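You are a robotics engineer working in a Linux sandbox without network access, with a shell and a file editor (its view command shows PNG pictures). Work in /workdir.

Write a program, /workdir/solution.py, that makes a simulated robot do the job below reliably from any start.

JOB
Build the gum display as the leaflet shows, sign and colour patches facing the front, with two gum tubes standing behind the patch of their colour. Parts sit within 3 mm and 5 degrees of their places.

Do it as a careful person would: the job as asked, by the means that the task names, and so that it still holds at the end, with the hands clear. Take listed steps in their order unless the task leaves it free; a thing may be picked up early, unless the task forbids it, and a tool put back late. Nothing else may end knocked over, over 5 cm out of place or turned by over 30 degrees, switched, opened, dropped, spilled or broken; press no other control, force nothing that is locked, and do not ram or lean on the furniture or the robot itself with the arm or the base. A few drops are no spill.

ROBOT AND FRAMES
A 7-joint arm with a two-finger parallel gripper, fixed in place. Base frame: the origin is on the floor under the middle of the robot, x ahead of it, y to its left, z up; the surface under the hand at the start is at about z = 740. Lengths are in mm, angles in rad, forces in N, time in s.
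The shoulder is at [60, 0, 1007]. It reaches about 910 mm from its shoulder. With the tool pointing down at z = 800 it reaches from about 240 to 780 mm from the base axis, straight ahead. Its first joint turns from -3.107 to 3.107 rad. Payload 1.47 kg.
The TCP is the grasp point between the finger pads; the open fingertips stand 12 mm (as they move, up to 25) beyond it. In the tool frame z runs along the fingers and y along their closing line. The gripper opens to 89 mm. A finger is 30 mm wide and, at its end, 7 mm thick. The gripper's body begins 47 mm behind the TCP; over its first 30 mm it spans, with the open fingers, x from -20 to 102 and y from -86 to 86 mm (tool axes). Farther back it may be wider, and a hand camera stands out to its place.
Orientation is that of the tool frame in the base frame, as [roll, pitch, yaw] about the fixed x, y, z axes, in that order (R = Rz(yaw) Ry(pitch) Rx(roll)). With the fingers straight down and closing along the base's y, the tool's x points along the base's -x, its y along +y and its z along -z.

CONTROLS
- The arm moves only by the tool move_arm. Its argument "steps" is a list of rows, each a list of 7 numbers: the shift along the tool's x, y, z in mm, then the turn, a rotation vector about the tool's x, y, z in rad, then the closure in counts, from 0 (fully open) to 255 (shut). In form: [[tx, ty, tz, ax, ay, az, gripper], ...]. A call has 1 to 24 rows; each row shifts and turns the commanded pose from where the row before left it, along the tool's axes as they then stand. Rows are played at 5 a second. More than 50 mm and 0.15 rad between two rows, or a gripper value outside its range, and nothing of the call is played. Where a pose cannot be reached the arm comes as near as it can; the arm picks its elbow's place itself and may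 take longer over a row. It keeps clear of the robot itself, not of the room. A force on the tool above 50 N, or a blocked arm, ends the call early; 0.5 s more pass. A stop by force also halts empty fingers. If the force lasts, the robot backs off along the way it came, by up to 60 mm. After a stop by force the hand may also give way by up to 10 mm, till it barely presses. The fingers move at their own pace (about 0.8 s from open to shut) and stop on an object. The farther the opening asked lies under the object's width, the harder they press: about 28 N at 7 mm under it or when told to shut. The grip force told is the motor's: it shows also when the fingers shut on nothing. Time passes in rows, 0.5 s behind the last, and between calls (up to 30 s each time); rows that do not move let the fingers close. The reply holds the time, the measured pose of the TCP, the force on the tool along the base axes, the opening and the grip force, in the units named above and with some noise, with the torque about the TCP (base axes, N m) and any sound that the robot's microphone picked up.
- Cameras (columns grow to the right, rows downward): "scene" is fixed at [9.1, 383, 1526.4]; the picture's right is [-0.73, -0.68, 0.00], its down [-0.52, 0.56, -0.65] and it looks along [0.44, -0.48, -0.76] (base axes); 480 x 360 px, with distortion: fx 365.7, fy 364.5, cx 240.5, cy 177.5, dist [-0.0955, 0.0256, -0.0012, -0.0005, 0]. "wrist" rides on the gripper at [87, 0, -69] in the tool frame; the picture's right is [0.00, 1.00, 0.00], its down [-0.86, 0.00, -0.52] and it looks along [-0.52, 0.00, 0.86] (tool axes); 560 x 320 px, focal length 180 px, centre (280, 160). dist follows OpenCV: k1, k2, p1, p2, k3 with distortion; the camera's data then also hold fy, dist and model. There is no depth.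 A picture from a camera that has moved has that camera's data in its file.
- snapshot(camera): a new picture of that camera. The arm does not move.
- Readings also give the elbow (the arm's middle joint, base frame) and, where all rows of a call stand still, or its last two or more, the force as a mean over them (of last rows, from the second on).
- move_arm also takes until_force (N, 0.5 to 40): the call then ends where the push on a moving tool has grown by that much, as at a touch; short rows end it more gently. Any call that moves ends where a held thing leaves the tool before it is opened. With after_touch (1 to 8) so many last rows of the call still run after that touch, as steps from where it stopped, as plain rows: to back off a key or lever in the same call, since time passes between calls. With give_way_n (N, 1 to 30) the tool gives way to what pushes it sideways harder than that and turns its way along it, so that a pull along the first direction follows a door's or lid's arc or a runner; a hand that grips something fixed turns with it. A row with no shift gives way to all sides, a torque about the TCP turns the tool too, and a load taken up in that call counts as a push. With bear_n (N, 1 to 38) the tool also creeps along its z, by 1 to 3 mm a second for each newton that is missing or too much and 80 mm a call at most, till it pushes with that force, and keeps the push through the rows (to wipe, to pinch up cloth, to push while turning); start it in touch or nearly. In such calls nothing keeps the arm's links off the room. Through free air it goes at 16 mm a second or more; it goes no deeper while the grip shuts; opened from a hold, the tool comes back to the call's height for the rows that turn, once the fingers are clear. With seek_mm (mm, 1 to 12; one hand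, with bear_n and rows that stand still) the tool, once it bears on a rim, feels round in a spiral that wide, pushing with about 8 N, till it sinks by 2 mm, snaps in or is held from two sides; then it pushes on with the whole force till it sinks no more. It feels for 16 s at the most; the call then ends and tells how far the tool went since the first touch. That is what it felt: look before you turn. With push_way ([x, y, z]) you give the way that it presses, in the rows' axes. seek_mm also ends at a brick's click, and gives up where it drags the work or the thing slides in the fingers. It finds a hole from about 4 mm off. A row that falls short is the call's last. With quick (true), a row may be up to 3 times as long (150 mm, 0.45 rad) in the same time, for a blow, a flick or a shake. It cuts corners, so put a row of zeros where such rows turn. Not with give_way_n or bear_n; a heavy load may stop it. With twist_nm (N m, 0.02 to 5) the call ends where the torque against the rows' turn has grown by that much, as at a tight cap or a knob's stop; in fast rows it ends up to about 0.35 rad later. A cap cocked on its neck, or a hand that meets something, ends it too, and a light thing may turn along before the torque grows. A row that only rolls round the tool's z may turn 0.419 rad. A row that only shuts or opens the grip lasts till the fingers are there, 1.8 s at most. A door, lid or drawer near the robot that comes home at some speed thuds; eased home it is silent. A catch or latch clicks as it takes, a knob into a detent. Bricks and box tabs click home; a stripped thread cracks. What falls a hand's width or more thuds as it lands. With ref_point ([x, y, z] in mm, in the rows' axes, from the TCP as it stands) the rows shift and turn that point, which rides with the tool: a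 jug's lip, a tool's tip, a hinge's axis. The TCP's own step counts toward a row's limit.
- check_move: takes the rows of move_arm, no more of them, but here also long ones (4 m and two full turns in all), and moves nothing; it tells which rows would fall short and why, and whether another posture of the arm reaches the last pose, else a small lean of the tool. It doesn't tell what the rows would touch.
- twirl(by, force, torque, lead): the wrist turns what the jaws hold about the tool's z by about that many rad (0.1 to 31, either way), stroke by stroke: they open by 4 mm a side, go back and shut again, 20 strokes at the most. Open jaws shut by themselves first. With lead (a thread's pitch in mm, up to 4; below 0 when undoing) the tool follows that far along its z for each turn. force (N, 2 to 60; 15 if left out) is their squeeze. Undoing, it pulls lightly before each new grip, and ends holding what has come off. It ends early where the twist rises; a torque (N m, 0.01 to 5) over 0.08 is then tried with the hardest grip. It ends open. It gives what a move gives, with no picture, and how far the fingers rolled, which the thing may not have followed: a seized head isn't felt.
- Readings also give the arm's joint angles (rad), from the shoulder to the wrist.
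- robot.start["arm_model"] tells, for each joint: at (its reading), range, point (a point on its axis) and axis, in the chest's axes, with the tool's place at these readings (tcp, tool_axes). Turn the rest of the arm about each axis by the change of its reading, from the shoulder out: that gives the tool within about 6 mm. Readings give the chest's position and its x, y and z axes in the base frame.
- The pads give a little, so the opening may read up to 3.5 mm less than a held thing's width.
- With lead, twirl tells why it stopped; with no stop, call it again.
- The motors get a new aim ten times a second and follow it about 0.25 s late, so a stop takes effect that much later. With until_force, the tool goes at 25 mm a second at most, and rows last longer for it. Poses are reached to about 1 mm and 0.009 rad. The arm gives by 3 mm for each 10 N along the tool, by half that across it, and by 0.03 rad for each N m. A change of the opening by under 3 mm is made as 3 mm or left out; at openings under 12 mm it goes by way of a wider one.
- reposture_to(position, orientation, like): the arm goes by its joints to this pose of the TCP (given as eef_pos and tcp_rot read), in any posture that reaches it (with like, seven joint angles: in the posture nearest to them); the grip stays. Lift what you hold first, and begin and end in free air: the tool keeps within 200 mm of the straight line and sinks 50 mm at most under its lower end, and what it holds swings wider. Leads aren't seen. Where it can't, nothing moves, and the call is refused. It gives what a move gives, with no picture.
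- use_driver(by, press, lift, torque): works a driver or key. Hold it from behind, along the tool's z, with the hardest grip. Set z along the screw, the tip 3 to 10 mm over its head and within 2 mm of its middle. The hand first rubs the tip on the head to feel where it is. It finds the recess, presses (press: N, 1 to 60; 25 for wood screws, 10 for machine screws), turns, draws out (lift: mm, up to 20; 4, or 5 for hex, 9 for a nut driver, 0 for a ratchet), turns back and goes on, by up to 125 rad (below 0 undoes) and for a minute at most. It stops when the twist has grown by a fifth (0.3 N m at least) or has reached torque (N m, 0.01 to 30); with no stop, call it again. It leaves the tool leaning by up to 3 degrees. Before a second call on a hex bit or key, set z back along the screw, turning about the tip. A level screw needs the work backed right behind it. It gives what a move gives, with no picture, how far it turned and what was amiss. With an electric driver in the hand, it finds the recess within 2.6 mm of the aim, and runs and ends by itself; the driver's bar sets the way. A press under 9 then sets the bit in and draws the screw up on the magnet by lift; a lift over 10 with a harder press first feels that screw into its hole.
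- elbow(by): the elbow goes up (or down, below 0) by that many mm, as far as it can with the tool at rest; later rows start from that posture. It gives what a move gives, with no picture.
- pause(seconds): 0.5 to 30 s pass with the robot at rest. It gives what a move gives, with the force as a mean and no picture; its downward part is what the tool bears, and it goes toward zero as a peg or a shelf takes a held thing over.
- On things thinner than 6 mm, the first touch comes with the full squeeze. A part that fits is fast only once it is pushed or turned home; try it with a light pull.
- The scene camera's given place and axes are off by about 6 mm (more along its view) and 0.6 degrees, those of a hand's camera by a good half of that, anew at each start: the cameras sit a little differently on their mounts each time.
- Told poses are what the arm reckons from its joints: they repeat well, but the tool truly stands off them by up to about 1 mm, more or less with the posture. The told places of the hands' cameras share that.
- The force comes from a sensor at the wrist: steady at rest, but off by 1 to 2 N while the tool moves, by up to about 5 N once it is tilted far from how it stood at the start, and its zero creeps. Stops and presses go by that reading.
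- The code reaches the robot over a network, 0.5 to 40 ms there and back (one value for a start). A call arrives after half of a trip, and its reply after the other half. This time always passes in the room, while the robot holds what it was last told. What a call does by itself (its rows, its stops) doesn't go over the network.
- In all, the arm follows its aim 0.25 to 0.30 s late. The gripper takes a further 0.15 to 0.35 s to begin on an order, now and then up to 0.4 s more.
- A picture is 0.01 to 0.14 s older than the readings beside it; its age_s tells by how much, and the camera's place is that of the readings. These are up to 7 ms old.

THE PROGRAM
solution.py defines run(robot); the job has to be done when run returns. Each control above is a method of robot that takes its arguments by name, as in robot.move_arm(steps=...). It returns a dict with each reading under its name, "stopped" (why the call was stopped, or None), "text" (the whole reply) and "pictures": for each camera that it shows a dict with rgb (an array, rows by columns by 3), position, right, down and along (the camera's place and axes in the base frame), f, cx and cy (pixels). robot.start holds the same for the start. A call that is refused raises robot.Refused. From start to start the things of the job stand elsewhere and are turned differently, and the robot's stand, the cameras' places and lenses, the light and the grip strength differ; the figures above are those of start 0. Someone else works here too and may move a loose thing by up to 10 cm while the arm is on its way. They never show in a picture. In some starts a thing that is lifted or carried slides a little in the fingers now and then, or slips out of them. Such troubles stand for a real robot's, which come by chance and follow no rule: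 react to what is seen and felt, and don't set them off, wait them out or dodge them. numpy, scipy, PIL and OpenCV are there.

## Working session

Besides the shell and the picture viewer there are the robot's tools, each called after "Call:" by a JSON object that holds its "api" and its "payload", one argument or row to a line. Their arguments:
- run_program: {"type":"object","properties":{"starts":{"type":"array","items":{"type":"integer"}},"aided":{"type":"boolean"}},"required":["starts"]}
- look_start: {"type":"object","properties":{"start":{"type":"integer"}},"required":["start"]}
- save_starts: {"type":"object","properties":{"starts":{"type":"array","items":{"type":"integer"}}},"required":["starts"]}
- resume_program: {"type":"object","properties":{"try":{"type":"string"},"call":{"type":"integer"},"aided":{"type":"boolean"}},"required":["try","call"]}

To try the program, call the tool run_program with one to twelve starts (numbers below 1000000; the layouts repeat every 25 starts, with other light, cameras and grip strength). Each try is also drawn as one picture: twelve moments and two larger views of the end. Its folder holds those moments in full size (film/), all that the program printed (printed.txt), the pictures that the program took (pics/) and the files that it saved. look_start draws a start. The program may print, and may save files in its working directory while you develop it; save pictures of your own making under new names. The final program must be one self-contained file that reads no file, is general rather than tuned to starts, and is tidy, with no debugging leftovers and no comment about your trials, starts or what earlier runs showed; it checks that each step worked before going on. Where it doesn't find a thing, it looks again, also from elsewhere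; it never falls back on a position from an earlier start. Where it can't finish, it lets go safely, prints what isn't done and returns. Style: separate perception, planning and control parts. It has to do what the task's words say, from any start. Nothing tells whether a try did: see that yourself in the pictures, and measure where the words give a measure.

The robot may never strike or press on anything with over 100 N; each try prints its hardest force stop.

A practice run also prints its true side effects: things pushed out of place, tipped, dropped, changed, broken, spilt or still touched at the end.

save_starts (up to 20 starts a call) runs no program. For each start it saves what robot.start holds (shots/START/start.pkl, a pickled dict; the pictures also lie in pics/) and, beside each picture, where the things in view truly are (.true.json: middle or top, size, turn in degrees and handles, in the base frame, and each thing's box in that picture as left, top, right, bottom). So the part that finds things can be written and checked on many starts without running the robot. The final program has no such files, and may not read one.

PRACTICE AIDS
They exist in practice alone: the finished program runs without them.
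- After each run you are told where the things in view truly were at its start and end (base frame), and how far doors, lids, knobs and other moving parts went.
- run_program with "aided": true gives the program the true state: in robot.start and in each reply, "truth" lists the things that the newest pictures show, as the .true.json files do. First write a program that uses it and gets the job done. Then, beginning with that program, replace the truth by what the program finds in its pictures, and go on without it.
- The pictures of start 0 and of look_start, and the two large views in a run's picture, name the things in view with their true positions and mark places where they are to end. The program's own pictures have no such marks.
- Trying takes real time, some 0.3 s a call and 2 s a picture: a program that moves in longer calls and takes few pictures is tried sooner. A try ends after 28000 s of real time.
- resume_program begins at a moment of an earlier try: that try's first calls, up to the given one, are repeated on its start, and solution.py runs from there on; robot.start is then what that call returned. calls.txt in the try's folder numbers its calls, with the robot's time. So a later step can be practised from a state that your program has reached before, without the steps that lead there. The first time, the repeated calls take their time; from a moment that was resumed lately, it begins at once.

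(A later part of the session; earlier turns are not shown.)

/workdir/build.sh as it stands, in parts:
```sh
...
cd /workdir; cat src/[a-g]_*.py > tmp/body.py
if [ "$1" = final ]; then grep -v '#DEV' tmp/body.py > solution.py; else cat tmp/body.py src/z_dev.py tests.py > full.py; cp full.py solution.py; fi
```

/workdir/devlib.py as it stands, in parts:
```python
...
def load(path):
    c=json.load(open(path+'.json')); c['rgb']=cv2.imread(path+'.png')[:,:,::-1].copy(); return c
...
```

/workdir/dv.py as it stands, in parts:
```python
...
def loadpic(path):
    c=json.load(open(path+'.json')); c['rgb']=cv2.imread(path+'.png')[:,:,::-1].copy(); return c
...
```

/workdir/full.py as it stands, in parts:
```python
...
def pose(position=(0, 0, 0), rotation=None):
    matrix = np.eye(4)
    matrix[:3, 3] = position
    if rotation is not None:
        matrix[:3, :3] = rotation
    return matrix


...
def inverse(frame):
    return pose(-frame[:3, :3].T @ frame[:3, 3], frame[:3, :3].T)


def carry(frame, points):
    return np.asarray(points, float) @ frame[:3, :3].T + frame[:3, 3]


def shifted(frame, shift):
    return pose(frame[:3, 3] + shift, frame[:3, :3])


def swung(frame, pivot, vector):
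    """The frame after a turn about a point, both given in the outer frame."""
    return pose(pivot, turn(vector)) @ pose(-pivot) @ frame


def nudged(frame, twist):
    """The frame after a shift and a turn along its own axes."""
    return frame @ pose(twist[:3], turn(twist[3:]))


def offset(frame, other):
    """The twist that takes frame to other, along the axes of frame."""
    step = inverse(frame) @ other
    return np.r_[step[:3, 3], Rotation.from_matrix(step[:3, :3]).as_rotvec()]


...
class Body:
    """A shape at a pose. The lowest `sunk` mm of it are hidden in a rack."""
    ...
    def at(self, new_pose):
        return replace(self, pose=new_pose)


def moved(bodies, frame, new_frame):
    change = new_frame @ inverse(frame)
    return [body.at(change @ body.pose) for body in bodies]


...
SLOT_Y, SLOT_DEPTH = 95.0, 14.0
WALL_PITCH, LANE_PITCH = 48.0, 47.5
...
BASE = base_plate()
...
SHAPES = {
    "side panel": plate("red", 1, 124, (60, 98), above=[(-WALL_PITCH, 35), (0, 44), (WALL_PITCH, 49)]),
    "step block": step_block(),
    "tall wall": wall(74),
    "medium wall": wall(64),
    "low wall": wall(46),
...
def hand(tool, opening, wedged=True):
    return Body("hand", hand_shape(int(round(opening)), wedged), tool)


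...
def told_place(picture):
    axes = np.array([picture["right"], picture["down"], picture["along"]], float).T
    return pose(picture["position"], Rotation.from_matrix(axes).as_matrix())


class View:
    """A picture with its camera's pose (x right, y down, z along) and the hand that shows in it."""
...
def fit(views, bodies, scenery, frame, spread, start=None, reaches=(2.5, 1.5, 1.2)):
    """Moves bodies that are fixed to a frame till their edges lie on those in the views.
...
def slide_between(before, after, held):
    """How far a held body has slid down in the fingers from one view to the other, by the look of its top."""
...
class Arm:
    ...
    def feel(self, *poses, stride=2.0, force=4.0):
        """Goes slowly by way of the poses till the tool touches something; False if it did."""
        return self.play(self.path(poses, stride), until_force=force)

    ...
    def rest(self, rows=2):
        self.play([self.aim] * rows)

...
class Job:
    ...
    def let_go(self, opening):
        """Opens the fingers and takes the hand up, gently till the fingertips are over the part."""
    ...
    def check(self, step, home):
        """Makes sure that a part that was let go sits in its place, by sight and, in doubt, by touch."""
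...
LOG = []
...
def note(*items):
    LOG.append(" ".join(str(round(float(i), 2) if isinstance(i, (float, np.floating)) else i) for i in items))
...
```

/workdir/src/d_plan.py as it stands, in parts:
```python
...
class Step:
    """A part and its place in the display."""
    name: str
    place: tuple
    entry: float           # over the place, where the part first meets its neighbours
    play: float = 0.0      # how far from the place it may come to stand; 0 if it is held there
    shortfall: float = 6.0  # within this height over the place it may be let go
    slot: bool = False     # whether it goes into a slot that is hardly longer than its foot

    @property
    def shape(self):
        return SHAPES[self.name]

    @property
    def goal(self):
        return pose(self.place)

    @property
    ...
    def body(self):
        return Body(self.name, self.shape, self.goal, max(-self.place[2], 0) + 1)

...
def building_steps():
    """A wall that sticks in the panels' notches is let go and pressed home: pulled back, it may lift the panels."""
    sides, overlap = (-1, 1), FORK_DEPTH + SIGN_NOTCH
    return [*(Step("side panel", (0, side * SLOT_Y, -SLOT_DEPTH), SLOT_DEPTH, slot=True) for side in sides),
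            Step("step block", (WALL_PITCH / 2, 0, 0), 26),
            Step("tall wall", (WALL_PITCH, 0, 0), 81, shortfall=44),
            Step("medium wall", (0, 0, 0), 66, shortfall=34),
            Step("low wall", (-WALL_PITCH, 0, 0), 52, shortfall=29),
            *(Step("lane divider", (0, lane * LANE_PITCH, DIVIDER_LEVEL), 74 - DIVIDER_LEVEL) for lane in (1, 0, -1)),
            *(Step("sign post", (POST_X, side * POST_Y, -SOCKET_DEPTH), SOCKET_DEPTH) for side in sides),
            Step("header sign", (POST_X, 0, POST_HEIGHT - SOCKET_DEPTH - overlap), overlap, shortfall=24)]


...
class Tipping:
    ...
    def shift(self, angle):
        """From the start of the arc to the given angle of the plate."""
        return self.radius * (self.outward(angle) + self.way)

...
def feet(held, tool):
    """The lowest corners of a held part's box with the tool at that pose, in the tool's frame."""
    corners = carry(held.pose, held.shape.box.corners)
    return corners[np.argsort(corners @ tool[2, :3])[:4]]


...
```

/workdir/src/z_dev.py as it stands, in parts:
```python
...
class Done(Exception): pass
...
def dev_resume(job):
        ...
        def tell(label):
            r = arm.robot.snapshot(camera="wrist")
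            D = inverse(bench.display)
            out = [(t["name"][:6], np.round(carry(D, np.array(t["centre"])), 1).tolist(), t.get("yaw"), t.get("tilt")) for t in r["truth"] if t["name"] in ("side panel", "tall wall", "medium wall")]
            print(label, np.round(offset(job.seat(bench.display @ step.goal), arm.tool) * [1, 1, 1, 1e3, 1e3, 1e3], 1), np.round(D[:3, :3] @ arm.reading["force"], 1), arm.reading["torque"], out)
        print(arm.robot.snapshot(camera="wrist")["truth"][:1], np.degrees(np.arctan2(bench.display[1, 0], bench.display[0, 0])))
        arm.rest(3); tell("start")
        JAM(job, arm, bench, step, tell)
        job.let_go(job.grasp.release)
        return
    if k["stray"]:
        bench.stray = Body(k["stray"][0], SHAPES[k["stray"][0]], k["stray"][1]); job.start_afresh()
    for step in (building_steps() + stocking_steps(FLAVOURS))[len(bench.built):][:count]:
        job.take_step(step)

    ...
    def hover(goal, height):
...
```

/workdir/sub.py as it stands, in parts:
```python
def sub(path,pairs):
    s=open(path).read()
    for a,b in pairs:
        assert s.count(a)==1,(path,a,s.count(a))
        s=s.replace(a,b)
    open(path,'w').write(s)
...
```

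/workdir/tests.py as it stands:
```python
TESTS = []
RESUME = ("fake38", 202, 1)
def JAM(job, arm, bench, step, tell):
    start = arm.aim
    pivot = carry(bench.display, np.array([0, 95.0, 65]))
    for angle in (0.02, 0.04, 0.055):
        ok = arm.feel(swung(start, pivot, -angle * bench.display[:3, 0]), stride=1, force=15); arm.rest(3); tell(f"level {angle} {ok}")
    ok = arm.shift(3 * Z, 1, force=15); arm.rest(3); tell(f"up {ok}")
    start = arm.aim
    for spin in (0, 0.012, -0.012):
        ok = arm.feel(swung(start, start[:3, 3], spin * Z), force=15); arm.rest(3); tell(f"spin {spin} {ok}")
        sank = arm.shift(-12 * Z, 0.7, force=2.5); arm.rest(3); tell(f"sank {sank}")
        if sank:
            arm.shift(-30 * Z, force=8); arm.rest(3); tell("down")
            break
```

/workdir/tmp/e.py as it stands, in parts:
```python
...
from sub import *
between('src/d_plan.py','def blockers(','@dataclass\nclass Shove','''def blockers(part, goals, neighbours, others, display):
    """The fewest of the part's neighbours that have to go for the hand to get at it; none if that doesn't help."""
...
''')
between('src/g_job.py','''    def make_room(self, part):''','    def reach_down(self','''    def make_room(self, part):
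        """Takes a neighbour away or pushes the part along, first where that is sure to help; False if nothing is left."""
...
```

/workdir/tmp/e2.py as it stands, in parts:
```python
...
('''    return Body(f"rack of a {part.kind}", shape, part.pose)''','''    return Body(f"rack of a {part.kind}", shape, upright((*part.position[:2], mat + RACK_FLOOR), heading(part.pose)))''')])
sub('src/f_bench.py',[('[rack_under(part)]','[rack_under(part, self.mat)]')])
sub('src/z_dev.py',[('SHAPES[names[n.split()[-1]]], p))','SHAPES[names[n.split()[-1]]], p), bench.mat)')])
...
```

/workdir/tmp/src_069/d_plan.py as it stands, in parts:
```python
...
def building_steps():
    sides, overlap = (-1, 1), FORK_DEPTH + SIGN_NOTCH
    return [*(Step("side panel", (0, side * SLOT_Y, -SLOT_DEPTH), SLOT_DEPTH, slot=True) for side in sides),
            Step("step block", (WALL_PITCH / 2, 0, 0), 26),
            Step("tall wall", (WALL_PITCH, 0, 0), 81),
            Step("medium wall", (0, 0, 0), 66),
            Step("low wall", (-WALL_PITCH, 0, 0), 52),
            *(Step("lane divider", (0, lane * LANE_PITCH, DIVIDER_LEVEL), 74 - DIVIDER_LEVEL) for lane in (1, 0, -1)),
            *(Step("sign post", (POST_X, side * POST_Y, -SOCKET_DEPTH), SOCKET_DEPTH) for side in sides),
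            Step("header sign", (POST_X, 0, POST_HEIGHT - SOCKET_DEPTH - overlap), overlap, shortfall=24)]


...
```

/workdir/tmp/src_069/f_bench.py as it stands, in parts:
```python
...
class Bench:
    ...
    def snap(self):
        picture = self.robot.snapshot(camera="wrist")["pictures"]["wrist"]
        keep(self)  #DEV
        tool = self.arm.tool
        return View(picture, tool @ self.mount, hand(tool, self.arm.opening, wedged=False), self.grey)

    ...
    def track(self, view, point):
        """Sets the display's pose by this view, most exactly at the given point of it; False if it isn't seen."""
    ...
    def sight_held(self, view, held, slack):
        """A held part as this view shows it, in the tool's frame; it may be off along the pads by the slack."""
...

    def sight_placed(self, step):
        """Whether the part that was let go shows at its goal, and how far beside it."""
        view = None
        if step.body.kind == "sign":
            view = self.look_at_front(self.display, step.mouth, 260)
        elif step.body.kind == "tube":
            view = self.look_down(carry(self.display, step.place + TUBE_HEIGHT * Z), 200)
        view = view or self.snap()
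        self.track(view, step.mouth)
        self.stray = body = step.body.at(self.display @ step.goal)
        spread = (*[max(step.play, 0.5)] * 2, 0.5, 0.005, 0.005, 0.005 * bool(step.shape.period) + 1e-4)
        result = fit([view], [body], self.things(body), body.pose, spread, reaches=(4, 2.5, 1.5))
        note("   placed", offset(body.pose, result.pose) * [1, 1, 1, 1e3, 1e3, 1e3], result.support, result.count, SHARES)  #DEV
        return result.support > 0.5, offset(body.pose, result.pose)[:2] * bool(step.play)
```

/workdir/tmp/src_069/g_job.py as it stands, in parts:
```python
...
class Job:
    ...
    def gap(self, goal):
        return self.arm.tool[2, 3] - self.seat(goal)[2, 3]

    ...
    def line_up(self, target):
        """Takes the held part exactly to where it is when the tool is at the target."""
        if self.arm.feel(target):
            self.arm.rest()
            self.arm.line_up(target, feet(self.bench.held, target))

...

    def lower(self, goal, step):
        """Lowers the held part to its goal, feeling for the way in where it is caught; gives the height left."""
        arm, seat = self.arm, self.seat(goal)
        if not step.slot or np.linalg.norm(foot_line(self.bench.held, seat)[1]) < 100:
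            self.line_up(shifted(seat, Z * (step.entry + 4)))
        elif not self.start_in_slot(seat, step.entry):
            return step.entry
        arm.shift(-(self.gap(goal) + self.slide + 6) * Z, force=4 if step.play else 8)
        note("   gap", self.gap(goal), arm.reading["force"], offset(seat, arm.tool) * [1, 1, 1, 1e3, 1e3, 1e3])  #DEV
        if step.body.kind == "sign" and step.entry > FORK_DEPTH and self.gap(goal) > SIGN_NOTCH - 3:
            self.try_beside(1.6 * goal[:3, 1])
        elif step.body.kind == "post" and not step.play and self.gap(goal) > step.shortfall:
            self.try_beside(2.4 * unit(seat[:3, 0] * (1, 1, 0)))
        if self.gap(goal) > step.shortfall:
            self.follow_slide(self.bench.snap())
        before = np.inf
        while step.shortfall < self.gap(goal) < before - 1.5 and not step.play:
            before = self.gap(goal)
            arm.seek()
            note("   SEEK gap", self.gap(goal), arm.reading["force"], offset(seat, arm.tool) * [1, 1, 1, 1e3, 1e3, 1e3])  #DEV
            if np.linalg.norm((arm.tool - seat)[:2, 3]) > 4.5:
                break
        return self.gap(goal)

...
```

```bash
cd /workdir; export OMP_NUM_THREADS=1 OPENBLAS_NUM_THREADS=1; python3 - <<'E'
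from sub import *
sub('src/f_bench.py', [("""    def sight_placed(self, step):
""", '''    def sight_swung(self, view, held):
        """The same for a plate that may have swung about the line between the pads."""
        tool, spread = view.hand.pose, (0.5, 1, 0.3, 0.004, 0.03, 0.006)
        starts = (nudged(tool, (0, 0, 0, 0, angle, 0)) for angle in np.linspace(-0.06, 0.06, 5))
        result = max((fit([view], [held.at(tool @ held.pose)], self.things(), tool, spread, start, (4, 2.5, 1.5, 1.2))
                      for start in starts), key=lambda result: result.count)
        note("   swung", offset(tool, result.pose) * [1, 1, 1, 1e3, 1e3, 1e3], result.support, result.count)  #DEV
        return held.at(inverse(tool) @ result.pose @ held.pose)

    def sight_placed(self, step):
''')])
sub('src/d_plan.py', [('''    """A wall that sticks in the panels' notches is let go and pressed home: pulled back, it may lift the panels."""
''', ''), (', shortfall=44', ''), (', shortfall=34', ''), (', shortfall=29', '')])
sub('src/g_job.py', [("""    def lower(self, goal, step):
""", '''    def unwedge(self, step):
        """Levels a wall that was caught at one end and has swung in the fingers; gives the tool's pose at its goal.

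        Wedged aslant in the notches, it would take the panels up with it."""
        arm, bench, view = self.arm, self.bench, self.bench.snap()
        bench.track(view, step.mouth)
        self.grip_view, self.slide = view, 0.0
        bench.held = self.gripped = bench.sight_swung(view, bench.held)
        seat = self.seat(bench.display @ step.goal)
        ends = feet(bench.held, seat)
        arm.feel(shifted(seat, Z * (carry(arm.tool, ends) - carry(seat, ends))[:, 2].max()), stride=1, force=15)
        arm.shift(3.5 * Z, 1, force=15)
        return seat

    def work_in(self, step):
        """Tries a wall that did not enter the notches again, turned a little either way; gives the height left."""
        arm, bench = self.arm, self.bench
        for spin in (0.0, 0.012, -0.012):
            seat = self.unwedge(step)
            self.line_up(shifted(swung(seat, seat[:3, 3], spin * Z), Z * (arm.aim - seat)[2, 3]))
            arm.shift(-Z * ((arm.aim - seat)[2, 3] + 6), 1, force=6)
            note("   WORK IN", spin, arm.reading["force"], offset(seat, arm.tool) * [1, 1, 1, 1e3, 1e3, 1e3])  #DEV
            if (gap := self.gap(bench.display @ step.goal)) < step.shortfall:
                return gap
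        self.unwedge(step)
        return gap

    def lower(self, goal, step):
'''), ("""        before = np.inf
""", """        if step.body.kind == "wall" and not (step.play or step.slot) and self.gap(goal) > step.shortfall:
            return self.work_in(step)
        before = np.inf
""")])
E
sed -n 607,620p src/d_plan.py; ./build.sh; cat > t_38c.py <<'E'
from kv import *
R='runs/069_start1038/pics/'
told,mount,grey,D=pickle.load(open('tmp/s38.pkl','rb'))
def raw(n): p=loadpic(R+n+'_wrist'); return p,told_place(p)@inverse(told)
def view(n,op=5): p,t=raw(n); return View(p,t@mount,hand(t,op,False),grey)
steps=building_steps(); base=Body('base',BASE,pose(),-5); B=moved([base]+[s.body for s in steps[:4]],pose(),D)
class Bn(Bench):
    def __init__(s): pass
    def things(s,but=None): return B
b=Bn(); v=view('229'); t=v.hand.pose
held=Body('medium wall',SHAPES['medium wall'],inverse(pose((0,0,58.6),inverse(D)[:3,:3]@t[:3,:3])),-1)
held=b.sight_held(v,held,1.0)
for n in '223 229 233 241'.split():
    w=view(n); h=b.sight_swung(w,held); print(n,LOG[-1], offset(D,w.hand.pose@h.pose)*[1,1,1,1e3,1e3,1e3], slide_between(view('223'),w,held), LOG[-1])
E
head -20 kv.py; python3 t_38c.py
```

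```text
def feet(held, tool):
    """The lowest corners of a held part's box with the tool at that pose, in the tool's frame."""
    corners = carry(held.pose, held.shape.box.corners)
    return corners[np.argsort(corners @ tool[2, :3])[:4]]


def foot_line(held, tool):
    """The middle of a held part's foot with the tool at that pose, and its longer side, away from the camera."""
    corners = carry(tool, feet(held, tool))
    side = sorted(corners - corners[0], key=np.linalg.norm)[2]
    return corners.mean(axis=0), -side if side @ tool[:3, 0] > 0 else side
from dv import *
def kept(run):
    return pickle.load(open(run+'/kept.pkl','rb'))
def state(run,n,K=None):
    K=K or kept(run); k=K[n]
    files=sorted(glob.glob(run+'/pics/*_wrist.png'),key=lambda f:int(f.split('/')[-1].split('_')[0]))[1:]
    pic=loadpic(files[sorted(K).index(n)][:-4])
    v=View(pic,k['tool']@k['mount'],hand(k["tool"],k["opening"],False),k['grey'])
    sh=lambda n: BASE if n=='base' else SHAPES[n]
    built=[Body(a,sh(a),k['display']@p,s) for a,p,s in [('base',np.eye(4),-5)]*(not k['built'] or k['built'][0][0]!='base')+k['built']] if k['display'] is not None else []
    loose=[Body(a,sh(a),p,s) for a,p,s in k['loose']]
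    return v,built,loose,k
NAMES = {"panel": "side panel", "divider": "lane divider", "post": "sign post", "sign": "header sign", "wall": "low wall"}
def racks_of(k): return [rack_under(Body(NAMES[n.split()[-1]], SHAPES[NAMES[n.split()[-1]]], p), k["display"][2,3]-22) for n, p in k["racks"]]
223    swung [ 0.56  0.65 -0.06  1.98 13.36 -2.61] 0.82 151 [-138.98  200.78  -19.32  -14.57   -5.12   -0.43] 0.0    slide 0.0 1.0 0.0
229    swung [ 0.09 -0.05 -0.04 -0.19  2.33  1.74] 0.78 136 [ 0.98  0.48 73.54 -2.33 -1.61 -3.68] 0.0    slide 0.0 0.69 0.0
233    swung [-0.6  -0.18 -0.13  0.82 61.3   4.93] 0.62 137 [  0.37  -5.12  29.4  -63.18  -6.38   0.18] 0.75    slide 0.75 0.13 0.11
241    swung [ 0.02 -0.15  0.07  0.9  29.63  4.03] 0.86 148 [  0.83  -1.65  73.08 -27.2   -4.21   5.41] 1.0    slide 1.0 0.13 0.04
```

```bash
cd /workdir; python3 - <<'E'
from sub import *
sub('src/z_dev.py', [("""        job.let_go(job.grasp.release)
        return
""", """        job.let_go(job.grasp.release); job.check(step, False); tell("end")
        return
""")])
open('tests.py','w').write('''TESTS = []
RESUME = ("fake38", 202, 1)
def JAM(job, arm, bench, step, tell):
    gap = job.work_in(step); arm.rest(3); tell(f"worked in {gap:.1f}")
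    track = bench.track
    for error, lasting in (((0, 0, 0, 0, 0, 0.022), False), ((1.2, 0, 0, 0, 0, -0.014), True), ((-1.0, 0, 0, 0, 0, 0.016), True), ((2.2, 0, 0, 0, 0, 0), False)):
        note("##########", error, lasting)
        arm.shift(76 * Z, 3, force=15)
        count = [0]
        def wrong(view, point):
            ok = track(view, point)
            if lasting or not count[0]: bench.display = nudged(bench.display, error)
            count[0] += 1
            return ok
        bench.track = wrong
        view = job.hover(bench.display @ step.goal, step.entry + 8)
        bench.track(view, step.mouth)
        bench.held = bench.sight_held(view, bench.held, 0.2)
        gap = job.lower(bench.display @ step.goal, step)
        bench.track = track; bench.track(bench.snap(), step.mouth)
        arm.rest(3); tell(f"lowered {error} {gap:.1f} {count}")
''')
E
./build.sh
```

```text
(no output)
```

Call:
{"api": "resume_program", "payload": {
  "try": "069_start1038",
  "call": 202,
  "aided": true
}}

```text
start 1038: the program ran to its end; ended at 614 s after 232 calls; force stops 0; side effects: none; picture: runs/074_start1038/film.png
truly, at the start (base frame, mm): side panel middle [648.0, 104.0, 802.0], turned -45.0 degrees; side panel middle [729.0, 23.0, 802.0], turned -45.0 degrees; step block middle [338.0, 386.0, 763.0], turned -45.0 degrees; low wall middle [228.0, 238.0, 776.0], turned -45.0 degrees; medium wall middle [282.0, 292.0, 785.0], turned -45.0 degrees; tall wall middle [255.0, 265.0, 790.0], turned -45.0 degrees; lane divider middle [622.0, 131.0, 777.0], turned -45.0 degrees; lane divider middle [675.0, 77.0, 777.0], turned -45.0 degrees; lane divider middle [702.0, 50.0, 777.0], turned -45.0 degrees; sign post middle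 [364.0, 470.0, 820.0], turned -45.0 degrees; sign post middle [421.0, 414.0, 820.0], turned -45.0 degrees; header sign middle [309.0, 319.0, 789.0], turned -45.0 degrees; teal gum tube middle [526.0, 45.0, 787.0], turned 136.0 degrees; teal gum tube middle [535.0, -54.0, 787.0], turned -61.0 degrees; orange gum tube middle [631.0, -54.0, 787.0], turned 24.0 degrees; orange gum tube middle [438.0, 43.0, 787.0], turned -95.0 degrees
truly, at the end (base frame, mm): side panel middle [589.0, 182.0, 806.0], turned -45.0 degrees; side panel middle [454.0, 316.0, 806.0], turned -45.0 degrees; step block middle [538.0, 266.0, 785.0], turned -45.0 degrees; low wall middle [228.0, 239.0, 776.0], turned -45.0 degrees; medium wall middle [516.0, 254.0, 833.0], turned -45.0 degrees; tall wall middle [556.0, 283.0, 808.0], turned -45.0 degrees; lane divider middle [621.0, 131.0, 777.0], turned -45.0 degrees; lane divider middle [675.0, 78.0, 777.0], turned -45.0 degrees; lane divider middle [702.0, 51.0, 777.0], turned -45.0 degrees; sign post middle [364.0, 471.0, 820.0], turned -45.0 degrees; sign post middle [420.0, 414.0, 820.0], turned -45.0 degrees; header sign middle [309.0, 319.0, 789.0], turned -45.0 degrees; teal gum tube middle [526.0, 46.0, 787.0], turned 136.0 degrees; teal gum tube middle [534.0, -53.0, 787.0], turned -61.0 degrees; orange gum tube middle [630.0, -53.0, 787.0], turned 24.0 degrees; orange gum tube middle [438.0, 43.0, 787.0], turned -95.0 degrees
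[{'name': 'side panel', 'centre': [591.0, 180.0, 806.0], 'size': [5.0, 124.0, 98.0], 'yaw': -45.0, 'tilt': 1, 'foot_top_z': [757.0, 855.0]}] 45.15184064616812
start [  2.5   0.8 -29.8  -4.   10.    2. ] [ 1.4 -2.   0.4] [-0.15, -0.13, 0.0] [('side p', [-0.5, -96.7, 33.0], -45.0, 0), ('side p', [0.0, 92.8, 33.1], -45.0, 1), ('medium', [-0.9, -2.6, 60.1], -44.0, 2), ('tall w', [47.9, -2.1, 35.1], -45.0, 0)]
worked in 29.5 [ -1.6  -0.4 -34.8   1.7  -3.7  -0.3] [ 1.9  0.5 -1.7] [0.02, -0.09, -0.08] [('side p', [0.5, -96.0, 33.1], -45.0, 1), ('side p', [0.7, 94.3, 34.1], -45.0, 1), ('medium', [0.2, 0.9, 65.1], -45.0, 2), ('tall w', [48.3, -0.7, 36.1], -45.0, 0)]
lowered (0, 0, 0, 0, 0, 0.022) 29.6 [5] [ -6.    0.1 -38.7   0.7   3.1  -4.3] [ 3.   0.8 -3. ] [0.02, -0.17, -0.03] [('side p', [0.7, -95.6, 34.1], -45.0, 2), ('side p', [0.4, 93.9, 39.1], -45.0, 3), ('medium', [-0.2, 2.7, 70.1], -45.0, 3), ('tall w', [48.6, -0.8, 39.1], -45.0, 2)]
lowered (1.2, 0, 0, 0, 0, -0.014) 29.0 [5] [-16.7  -1.2 -42.    7.9   0.9  16.8] [-0.4  0.3 -1.6] [-0.02, 0.04, 0.07] [('side p', [0.7, -94.4, 33.1], -45.0, 0), ('side p', [1.9, 95.8, 33.1], -45.0, 0), ('medium', [1.0, 7.5, 77.1], -45.0, 7), ('tall w', [49.0, 0.3, 35.1], -45.0, 0)]
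lowered (-1.0, 0, 0, 0, 0, 0.016) 28.6 [5] [ -8.4  -0.1 -32.4   0.7   4.3  -8.4] [ 1.4 -0.6 -2.2] [-0.01, -0.05, -0.34] [('side p', [0.7, -94.4, 33.1], -45.0, 1), ('side p', [0.6, 95.8, 36.1], -45.0, 2), ('medium', [0.3, 6.0, 65.1], -44.0, 1), ('tall w', [48.4, -0.2, 37.1], -44.0, 2)]
lowered (2.2, 0, 0, 0, 0, 0) 27.8 [5] [-13.5   0.1 -33.4   2.5   0.5   1.9] [ 0.   0.1 -1.3] [0.01, 0.03, 0.02] [('side p', [0.1, -93.9, 33.1], -45.0, 0), ('side p', [0.4, 96.3, 33.1], -45.0, 0), ('medium', [0.7, 7.9, 68.1], -45.0, 2), ('tall w', [48.7, 0.6, 35.1], -45.0, 0)]
Stopped: it does not sit in its place.
Not in place: medium wall, low wall, lane divider, lane divider, lane divider, sign post, sign post, header sign, teal gum tube, orange gum tube, purple gum tube, white gum tube, teal gum tube, orange gum tube, purple gum tube, white gum tube.
```

```bash
cd /workdir; cat runs/074_start1038/printed.txt | cut -c1-330; cut -c1-170 runs/074_start1038/log.txt | grep -v "snap"
```

```text
[{'name': 'side panel', 'centre': [591.0, 180.0, 806.0], 'size': [5.0, 124.0, 98.0], 'yaw': -45.0, 'tilt': 1, 'foot_top_z': [757.0, 855.0]}] 45.15184064616812
start [  2.5   0.8 -29.8  -4.   10.    2. ] [ 1.4 -2.   0.4] [-0.15, -0.13, 0.0] [('side p', [-0.5, -96.7, 33.0], -45.0, 0), ('side p', [0.0, 92.8, 33.1], -45.0, 1), ('medium', [-0.9, -2.6, 60.1], -44.0, 2), ('tall w', [47.9, -2.1, 35.1], -45.0, 0)]
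worked in 29.5 [ -1.6  -0.4 -34.8   1.7  -3.7  -0.3] [ 1.9  0.5 -1.7] [0.02, -0.09, -0.08] [('side p', [0.5, -96.0, 33.1], -45.0, 1), ('side p', [0.7, 94.3, 34.1], -45.0, 1), ('medium', [0.2, 0.9, 65.1], -45.0, 2), ('tall w', [48.3, -0.7, 36.1], -45.0, 0)]
lowered (0, 0, 0, 0, 0, 0.022) 29.6 [5] [ -6.    0.1 -38.7   0.7   3.1  -4.3] [ 3.   0.8 -3. ] [0.02, -0.17, -0.03] [('side p', [0.7, -95.6, 34.1], -45.0, 2), ('side p', [0.4, 93.9, 39.1], -45.0, 3), ('medium', [-0.2, 2.7, 70.1], -45.0, 3), ('tall w', [48.6, -0.8, 39.1], -45.0, 2)]
lowered (1.2, 0, 0, 0, 0, -0.014) 29.0 [5] [-16.7  -1.2 -42.    7.9   0.9  16.8] [-0.4  0.3 -1.6] [-0.02, 0.04, 0.07] [('side p', [0.7, -94.4, 33.1], -45.0, 0), ('side p', [1.9, 95.8, 33.1], -45.0, 0), ('medium', [1.0, 7.5, 77.1], -45.0, 7), ('tall w', [49.0, 0.3, 35.1], -45.0, 0)]
lowered (-1.0, 0, 0, 0, 0, 0.016) 28.6 [5] [ -8.4  -0.1 -32.4   0.7   4.3  -8.4] [ 1.4 -0.6 -2.2] [-0.01, -0.05, -0.34] [('side p', [0.7, -94.4, 33.1], -45.0, 1), ('side p', [0.6, 95.8, 36.1], -45.0, 2), ('medium', [0.3, 6.0, 65.1], -44.0, 1), ('tall w', [48.4, -0.2, 37.1], -44.0, 2)]
lowered (2.2, 0, 0, 0, 0, 0) 27.8 [5] [-13.5   0.1 -33.4   2.5   0.5   1.9] [ 0.   0.1 -1.3] [0.01, 0.03, 0.02] [('side p', [0.1, -93.9, 33.1], -45.0, 0), ('side p', [0.4, 96.3, 33.1], -45.0, 0), ('medium', [0.7, 7.9, 68.1], -45.0, 2), ('tall w', [48.7, 0.6, 35.1], -45.0, 0)]
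Stopped: it does not sit in its place.
Not in place: medium wall, low wall, lane divider, lane divider, lane divider, sign post, sign post, header sign, teal gum tube, orange gum tube, purple gum tube, white gum tube, teal gum tube, orange gum tube, purple gum tube, white gum tube.
   display [-0.64 -1.49 -0.  ] 4.27 0.72 388
   swung [ 0.47 -0.12  0.13  4.97  9.56 -3.06] 0.81 145
   line up 0.7
   stopped: 216 stopped in row 7: touch [522.  247.8 864.1] [1.4, -2.1, -0.1] 5.2
   WORK IN 0.0 [1.4, -2.1, -0.1] [ -0.68  -0.38 -32.41  -0.58   4.85  -2.77]
   display [0.11 0.55 0.  ] 0.42 0.82 403
   swung [-0.34  0.02 -0.16  1.54 37.72  1.21] 0.68 148
   stopped: 224 stopped in row 14: touch [522.7 247.8 863.8] [1.2, -1.7, 0.3] 5.2
   WORK IN 0.01 [1.2, -1.7, 0.3] [ -1.18  -0.69 -32.28  -9.6    4.65 -12.17]
   display [0.42 1.3  0.  ] 0.77 0.8 372
   swung [ 0.07  0.09 -0.01  3.42 -7.36 -3.62] 0.71 116
   line up 0.65
   stopped: 235 stopped in row 11: touch [519.4 252.1 861. ] [-0.2, 0.5, 0.0] 5.2
   WORK IN -0.01 [-0.2, 0.5, 0.0] [ -4.83  -0.85 -29.34  -2.94   3.07  13.98]
   display [-1.05 -1.08  0.  ] -3.55 0.79 375
   swung [ 0.31  0.   -0.   -0.87 21.1  -1.57] 0.74 126
########## (0, 0, 0, 0, 0, 0.022) False
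   slide 0.0 0.87 0.0
   display [ 0.26 -0.83  0.  ] 0.31 0.91 436
   held [ 0.01  0.05  0.   -0.05  0.01 -2.08] 0.78 99
   line up 0.7
   stopped: 254 stopped in row 24: touch [523.7 246.  861.4] [2.2, -1.0, -1.6] 5.2
   gap 29.89 [2.2, -1.0, -1.6] [  0.26  -0.21 -29.96   2.23   0.26   7.1 ]
   slide 0.5 0.51 0.05
   display [0.62 0.53 0.  ] -20.61 0.79 385
   swung [  0.15  -0.03  -0.01  -0.47 -21.29   0.02] 0.7 80
   line up 0.51
   stopped: 266 stopped in row 7: touch [522.2 248.8 864.4] [1.5, -2.6, 0.3] 5.2
   WORK IN 0.0 [1.5, -2.6, 0.3] [ -1.57  -0.61 -32.86  -5.65  -2.01   0.61]
   display [0.12 1.24 0.  ] -0.21 0.76 366
   swung [ 0.15 -0.28 -0.04 -1.41 25.15  3.48] 0.7 127
   line up 0.8
   stopped: 277 stopped in row 10: touch [521.4 249.1 865.8] [1.1, -0.9, -0.4] 5.2
   WORK IN 0.01 [1.1, -0.9, -0.4] [ -1.88  -0.47 -34.27  -7.93   0.23 -10.17]
   display [0.89 1.5  0.  ] -2.18 0.76 338
   swung [-0.29  0.25 -0.04 -1.12 47.27 -1.23] 0.71 83
   line up 2.74
   stopped: 288 stopped in row 16: touch [517.3 255.2 861. ] [-0.8, 0.0, -0.2] 4.8
   WORK IN -0.01 [-0.8, 0.0, -0.2] [ -8.91  -0.85 -28.77  -6.7    6.34  14.21]
   display [-0.91 -1.44  0.  ] -1.44 0.67 289
   swung [ 0.02 -0.15  0.09  0.71 45.66  0.63] 0.81 138
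   display [-1.27 -0.69  0.  ] -3.68 0.78 357
########## (1.2, 0, 0, 0, 0, -0.014) True
move error [-0.98 -1.58  0.54  6.3  -1.11  4.29]
   slide 0.0 0.87 0.0
   display [ 0.25 -0.36  0.  ] 3.07 0.82 373
   held [ 0.12  0.18  0.01  0.76  0.09 -0.15] 0.86 156
   stopped: 304 stopped in row 24: touch [522.5 248.9 860.6] [-0.7, 0.2, -0.2] 4.8
   gap 29.11 [-0.7, 0.2, -0.2] [ -4.71  -0.75 -28.73   0.46   8.18  -0.98]
   slide -0.75 0.18 0.16
   display [-1.02  0.16  0.  ] 13.39 0.8 375
   swung [-0.38 -0.27 -0.1  -1.02 52.13  1.62] 0.82 138
   stopped: 312 stopped in row 15: touch [521.7 248.8 860.4] [0.0, 0.8, 0.1] 4.8
   WORK IN 0.0 [0.0, 0.8, 0.1] [ -6.84  -0.23 -28.28  -1.11   8.31  -1.99]
   display [-1.06 -0.36  0.  ] 12.14 0.79 371
   swung [-0.56 -0.04 -0.02 -0.69 55.65  2.21] 0.79 147
   stopped: 318 stopped in row 15: touch [522.7 248.1 860.1] [0.0, 0.1, 0.2] 5.2
   WORK IN 0.01 [0.0, 0.1, 0.2] [ -8.06  -0.39 -27.81  -6.15   7.97  -8.33]
   display [-0.9   0.03  0.  ] 14.04 0.84 396
   swung [ 0.43  0.15  0.1  -3.11 16.19 -0.54] 0.69 143
   stopped: 324 stopped in row 11: touch [522.8 248.4 860.4] [-0.2, 0.5, 0.3] 5.2
   WORK IN -0.01 [-0.2, 0.5, 0.3] [ -8.26  -0.3  -27.83   1.56   8.18  11.39]
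   display [-1.35  0.64  0.  ] 14.43 0.84 382
   swung [ -0.28   0.48  -0.13  -1.78 104.61  -1.89] 0.64 78
   display [-0.92  0.01  0.  ] 16.45 0.81 322
########## (-1.0, 0, 0, 0, 0, 0.016) True
   slide 0.0 0.76 0.0
   display [ 0.06 -0.09  0.  ] 1.0 0.85 216
   held [ 0.05 -0.04  0.02 -0.09  0.05 -7.04] 0.53 50
   line up 0.91
   stopped: 344 stopped in row 16: touch [522.2 246.3 878.1] [-0.5, -0.2, 0.1] 5.2
   gap 46.97 [-0.5, -0.2, 0.1] [-16.6   -0.   -43.96   1.97 -11.16   2.08]
   slide 0.5 0.44 0.2
   display [1.58 0.88 0.  ] -13.06 0.75 334
   swung [  0.31  -0.02   0.1    0.53 -43.79   2.41] 0.62 62
   stopped: 351 stopped in row 11: touch [521.8 248.2 881.6] [-0.6, -0.4, -1.1] 5.2
   WORK IN 0.0 [-0.6, -0.4, -1.1] [-16.19  -0.57 -47.6   -3.33  -5.96   2.37]
   display [ 2.53 -0.    0.  ] -16.42 0.62 244
   swung [  0.38   0.14   0.04  -1.13 -62.07  -6.26] 0.64 69
   stopped: 360 stopped in row 11: touch [522.2 249.7 887.9] [-2.2, -2.2, 0.1] 5.2
   WORK IN 0.01 [-2.2, -2.2, 0.1] [-15.28  -0.26 -54.33 -11.26   2.99  -6.51]
   display [0.53 0.74 0.  ] -13.87 0.68 256
   swung [  0.5   -0.24   0.12   0.66 -70.26  -2.61] 0.62 125
   stopped: 368 stopped in row 19: touch [520.6 250.7 860.3] [0.1, 0.3, -0.3] 5.2
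   WORK IN -0.01 [0.1, 0.3, -0.3] [ -6.22  -0.46 -27.93  -0.28   9.74  13.15]
   display [-0.52 -1.67  0.  ] -16.16 0.59 297
   swung [0.21 0.02 0.09 0.15 9.63 3.42] 0.64 85
   display [ 0.76 -0.6   0.  ] -13.35 0.55 290
########## (2.2, 0, 0, 0, 0, 0) False
   slide 0.0 0.87 0.0
   display [0.31 0.66 0.  ] -0.86 0.81 332
   held [ 0.02 -0.13  0.01  0.18  0.02  6.61] 0.63 54
   stopped: 384 stopped in row 6: touch [523.3 250.5 895.7] [-0.1, 0.0, -1.4] 5.2
   gap 63.88 [-0.1, 0.0, -1.4] [-13.6   -0.66 -62.42  -1.62  -1.64   0.02]
   slide -0.75 0.58 0.35
   display [-1.99 -0.42  0.  ] -1.34 0.77 316
   swung [-0.06  1.08 -0.09 -1.81 87.63 -9.51] 0.45 54
   line up 0.76
   stopped: 398 stopped in row 8: touch [522.8 249.2 859.7] [0.1, 0.5, -0.4] 5.2
   WORK IN 0.0 [0.1, 0.5, -0.4] [ -8.03  -0.17 -26.81   0.19   3.02  -2.79]
   display [ 0.48 -0.66  0.  ] -6.32 0.72 304
   swung [-0.89 -1.1  -0.21  4.03 47.62 12.46] 0.6 111
   line up 0.67
   stopped: 409 stopped in row 14: touch [523.5 247.8 859.4] [-0.8, 0.6, 0.0] 5.2
   WORK IN 0.01 [-0.8, 0.6, 0.0] [ -9.33  -0.28 -26.61  -7.51   4.61  -8.37]
   display [-0.6  0.6  0. ] 2.87 0.73 320
   swung [-0.02  0.45 -0.02  0.16  5.18  0.66] 0.4 67
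   stopped: 418 stopped in row 9: touch [523.1 248.3 859. ] [-0.7, 0.6, -0.3] 4.8
   WORK IN -0.01 [-0.7, 0.6, -0.3] [ -9.37  -0.49 -26.19   3.32   6.82  15.6 ]
   display [-0.18 -0.5   0.  ] -1.39 0.8 340
   swung [-0.09  0.02 -0.08 -1.56 30.64 -6.64] 0.37 63
   display [0.15 0.5  0.  ] 1.83 0.82 332
   opened 13 12.8 [-0.02  0.44  0.43  1.81  0.2   1.09  1.05]
   display [0.16 0.16 0.  ] 3.04 0.86 277
   placed [ 1.   -0.18 -0.15 -0.99  6.79  1.25] 0.41 52 [0.51 0.33 0.5 ]
   stopped: 431 stopped in row 17: touch [523.  249.2 890.1] [-0.2, 0.4, 0.1] 0.0
   PRESS True 28.88
Traceback (most recent call last):
  File "solution.py", line 2816, in run
    job.run()
    ~~~~~~~^^
  File "solution.py", line 2310, in run
    if RESUME: return dev_resume(self)  #DEV
                      ~~~~~~~~~~^^^^^^
  File "solution.py", line 2919, in dev_resume
    job.let_go(job.grasp.release); job.check(step, False); tell("end")
                                   ~~~~~~~~~^^^^^^^^^^^^^
  File "solution.py", line 2754, in check
    raise Setback("it does not sit in its place")
<run_path>.Setback: it does not sit in its place
```

```bash
cd /workdir; export OMP_NUM_THREADS=1 OPENBLAS_NUM_THREADS=1; python3 - <<'E'
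from sub import *
s=open('src/f_bench.py').read(); a=s.index("    def sight_swung"); b=s.index("    def sight_placed"); open('src/f_bench.py','w').write(s[:a]+s[b:])
s=open('src/g_job.py').read(); a=s.index("    def unwedge"); b=s.index("    def lower(")
s=s[:a]+'''    def unwedge(self, step, unloaded):
        """Levels a wall that was caught at one end and has swung in the fingers, so that it presses on the panels."""
        arm, display = self.arm, self.bench.display
        arm.rest(3)
        low_end = display[:3, 1] * np.sign((arm.reading["force"] - unloaded) @ display[:3, 1])
        pivot = carry(display, step.mouth) - SLOT_Y * low_end
        for _ in range(6):
            wedged = (arm.reading["force"] - unloaded) @ low_end > 0.8
            note("   UNWEDGE", (arm.reading["force"] - unloaded) @ low_end, low_end)  #DEV
            arm.feel(swung(arm.aim, pivot, 0.013 * np.cross(low_end, Z)), stride=1, force=15)
            arm.rest(3)
            if not wedged:
                return

    def work_in(self):
        """Tries a wall lightly, turned and shifted a little; leaves it in the notches, or where it got deepest."""
        arm, back = self.arm, self.bench.display[:3, 0]
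        raised, heights = shifted(arm.aim, 3.5 * Z), []
        starts = [shifted(swung(raised, raised[:3, 3], spin * Z), shift * back)
                  for spin, shift in ((0.013, 0), (-0.013, 0), (0, 1.2), (0, -1.2))]

        def enters(start):
            arm.shift(Z * (raised[2, 3] - arm.aim[2, 3]), 1, force=15)
            arm.feel(start, stride=1, force=15)
            return arm.shift(-12 * Z, 0.7, force=2.5)

        for start in starts:
            if enters(start):
                arm.shift(-45 * Z, force=8)
                return
            heights.append(arm.tool[2, 3])
            note("   WORK IN", heights[-1] - raised[2, 3], arm.reading["force"])  #DEV
        enters(starts[np.argmin(heights)])

'''+s[b:]
open('src/g_job.py','w').write(s)
sub('src/g_job.py', [("""        if step.body.kind == "wall" and not (step.play or step.slot) and self.gap(goal) > step.shortfall:
            return self.work_in(step)
""", """        if step.shortfall < self.gap(goal) < step.crossing:
            self.unwedge(step, unloaded)
            self.work_in()
            return step.shortfall / 2  # once let go, the wall may still drop in
"""), ("""        arm.shift(-(self.gap(goal) + self.slide + 6) * Z, force=4 if step.play else 8)
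""", """        unloaded = np.array(arm.reading["force"])
        arm.shift(-(self.gap(goal) + self.slide + 6) * Z, force=4 if step.play else 8)
""")])
sub('src/d_plan.py', [("""    slot: bool = False     # whether it goes into a slot that is hardly longer than its foot
""", """    slot: bool = False     # whether it goes into a slot that is hardly longer than its foot
    crossing: float = 0.0  # under this height over the place a wall is in the panels' notches
"""), ('(WALL_PITCH, 0, 0), 81)', '(WALL_PITCH, 0, 0), 81, crossing=47)'), ('(0, 0, 0), 66)', '(0, 0, 0), 66, crossing=37)'), ('(-WALL_PITCH, 0, 0), 52)', '(-WALL_PITCH, 0, 0), 52, crossing=32)')])
open('tests.py','w').write('''TESTS = []
RESUME = ("fake38", 202, 1)
def JAM(job, arm, bench, step, tell):
    job.unwedge(step, np.array([0.0, 0.3, -1.3])); tell("level")
    job.work_in(); tell("worked")
''')
E
./build.sh
```

```text
(no output)
```

Call:
{"api": "resume_program", "payload": {
  "try": "069_start1038",
  "call": 202,
  "aided": true
}}

```text
start 1038: the program ran to its end; ended at 355 s after 42 calls; force stops 0; side effects: none; picture: runs/075_start1038/film.png
truly, at the start (base frame, mm): side panel middle [648.0, 104.0, 802.0], turned -45.0 degrees; side panel middle [729.0, 23.0, 802.0], turned -45.0 degrees; step block middle [338.0, 386.0, 763.0], turned -45.0 degrees; low wall middle [228.0, 238.0, 776.0], turned -45.0 degrees; medium wall middle [282.0, 292.0, 785.0], turned -45.0 degrees; tall wall middle [255.0, 265.0, 790.0], turned -45.0 degrees; lane divider middle [622.0, 131.0, 777.0], turned -45.0 degrees; lane divider middle [675.0, 77.0, 777.0], turned -45.0 degrees; lane divider middle [702.0, 50.0, 777.0], turned -45.0 degrees; sign post middle [364.0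, 470.0, 820.0], turned -45.0 degrees; sign post middle [421.0, 414.0, 820.0], turned -45.0 degrees; header sign middle [309.0, 319.0, 789.0], turned -45.0 degrees; teal gum tube middle [526.0, 45.0, 787.0], turned 136.0 degrees; teal gum tube middle [535.0, -54.0, 787.0], turned -61.0 degrees; orange gum tube middle [631.0, -54.0, 787.0], turned 24.0 degrees; orange gum tube middle [438.0, 43.0, 787.0], turned -95.0 degrees
truly, at the end (base frame, mm): side panel middle [590.0, 180.0, 806.0], turned -45.0 degrees; side panel middle [456.0, 315.0, 806.0], turned -45.0 degrees; step block middle [539.0, 265.0, 785.0], turned -45.0 degrees; low wall middle [228.0, 238.0, 776.0], turned -45.0 degrees; medium wall middle [523.0, 247.0, 803.0], turned -45.0 degrees; tall wall middle [557.0, 281.0, 808.0], turned -45.0 degrees; lane divider middle [621.0, 131.0, 777.0], turned -45.0 degrees; lane divider middle [675.0, 77.0, 777.0], turned -45.0 degrees; lane divider middle [702.0, 50.0, 777.0], turned -45.0 degrees; sign post middle [364.0, 470.0, 820.0], turned -45.0 degrees; sign post middle [421.0, 414.0, 820.0], turned -45.0 degrees; header sign middle [309.0, 319.0, 789.0], turned -45.0 degrees; teal gum tube middle [526.0, 45.0, 787.0], turned 136.0 degrees; teal gum tube middle [535.0, -54.0, 787.0], turned -61.0 degrees; orange gum tube middle [631.0, -54.0, 787.0], turned 24.0 degrees; orange gum tube middle [438.0, 42.0, 787.0], turned -95.0 degrees
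[{'name': 'side panel', 'centre': [591.0, 180.0, 806.0], 'size': [5.0, 124.0, 98.0], 'yaw': -45.0, 'tilt': 1, 'foot_top_z': [757.0, 855.0]}] 45.15184064616812
start [  2.5   0.8 -29.8  -4.   10.    2. ] [ 1.4 -2.   0.4] [-0.15, -0.13, 0.0] [('side p', [-0.5, -96.7, 33.0], -45.0, 0), ('side p', [0.0, 92.8, 33.1], -45.0, 1), ('medium', [-0.9, -2.6, 60.1], -44.0, 2), ('tall w', [47.9, -2.1, 35.1], -45.0, 0)]
level [ -0.2   0.8 -34.1  -6.2  54.   -0. ] [ 0.4  0.4 -1.5] [-0.07, 0.0, 0.01] [('side p', [-0.5, -96.7, 33.0], -45.0, 0), ('side p', [0.8, 93.5, 33.1], -45.0, 0), ('medium', [-0.9, -1.2, 65.1], -44.0, 0), ('tall w', [48.6, -1.3, 35.1], -45.0, 0)]
worked [  0.4   0.5 -33.   -4.3  52.   10.9] [1.  0.3 0.1] [-0.05, -0.01, 0.03] [('side p', [-0.5, -96.7, 33.0], -45.0, 0), ('side p', [0.8, 93.5, 33.1], -45.0, 0), ('medium', [-0.2, -1.9, 64.1], -45.0, 0), ('tall w', [47.9, -2.1, 35.1], -45.0, 0)]
Stopped: 'NoneType' object has no attribute 'pose'.
Not in place: medium wall, low wall, lane divider, lane divider, lane divider, sign post, sign post, header sign, teal gum tube, orange gum tube, purple gum tube, white gum tube, teal gum tube, orange gum tube, purple gum tube, white gum tube.
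```

```bash
cd /workdir; cut -c1-170 runs/075_start1038/log.txt | grep -v "snap"
```

```text
   UNWEDGE 2.48 [ 0.71 -0.71  0.  ]
   UNWEDGE 2.48 [ 0.71 -0.71  0.  ]
   UNWEDGE 0.92 [ 0.71 -0.71  0.  ]
   UNWEDGE 0.28 [ 0.71 -0.71  0.  ]
   stopped: 218 stopped in row 10: touch [520.8 247.8 864.8] [-0.3, 0.2, -0.1] 5.2
   WORK IN -4.37 [-0.3, 0.2, -0.1]
   stopped: 221 stopped in row 11: touch [521.7 248.  863.9] [0.9, 0.9, -0.4] 5.2
   WORK IN -5.27 [0.9, 0.9, -0.4]
   stopped: 224 stopped in row 9: touch [521.8 248.  865.6] [-0.2, 0.4, -1.3] 5.2
   WORK IN -3.57 [-0.2, 0.4, -1.3]
   stopped: 227 stopped in row 11: touch [520.7 247.2 865.3] [0.1, 0.5, -0.1] 4.8
   WORK IN -3.87 [0.1, 0.5, -0.1]
   stopped: 230 stopped in row 11: touch [521.7 247.8 864.5] [0.5, 0.9, 0.1] 4.8
   opened 13 12.8 [ 0.07  0.32  0.47  1.99 -0.25  0.87  1.47]
move error [ 1.54 -0.12  0.32  2.56 -2.05  2.21]
   display [-0.89 -1.57 -0.  ] 3.18 0.92 352
   placed [ 0.39 -0.38 -0.15  1.25  1.11 -0.36] 0.72 79 [0.73 0.7  0.73]
   stopped: 240 stopped in row 8: touch [522.8 247.4 860.3] [-0.3, 0.3, 0.1] 0.0
   PRESS True -0.91
Traceback (most recent call last):
  File "solution.py", line 2818, in run
    job.run()
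    ~~~~~~~^^
  File "solution.py", line 2302, in run
    if RESUME: return dev_resume(self)  #DEV
                      ~~~~~~~~~~^^^^^^
  File "solution.py", line 2921, in dev_resume
    job.let_go(job.grasp.release); job.check(step, False); tell("end")
                                                           ~~~~^^^^^^^
  File "solution.py", line 2917, in tell
    print(label, np.round(offset(job.seat(bench.display @ step.goal), arm.tool) * [1, 1, 1, 1e3, 1e3, 1e3], 1), np.round(D[:3, :3] @ arm.reading["force"], 1), arm.reading
                                 ~~~~~~~~^^^^^^^^^^^^^^^^^^^^^^^^^^^
  File "solution.py", line 2589, in seat
    return goal @ inverse(self.bench.held.pose)
                          ^^^^^^^^^^^^^^^^^^^^
AttributeError: 'NoneType' object has no attribute 'pose'
```

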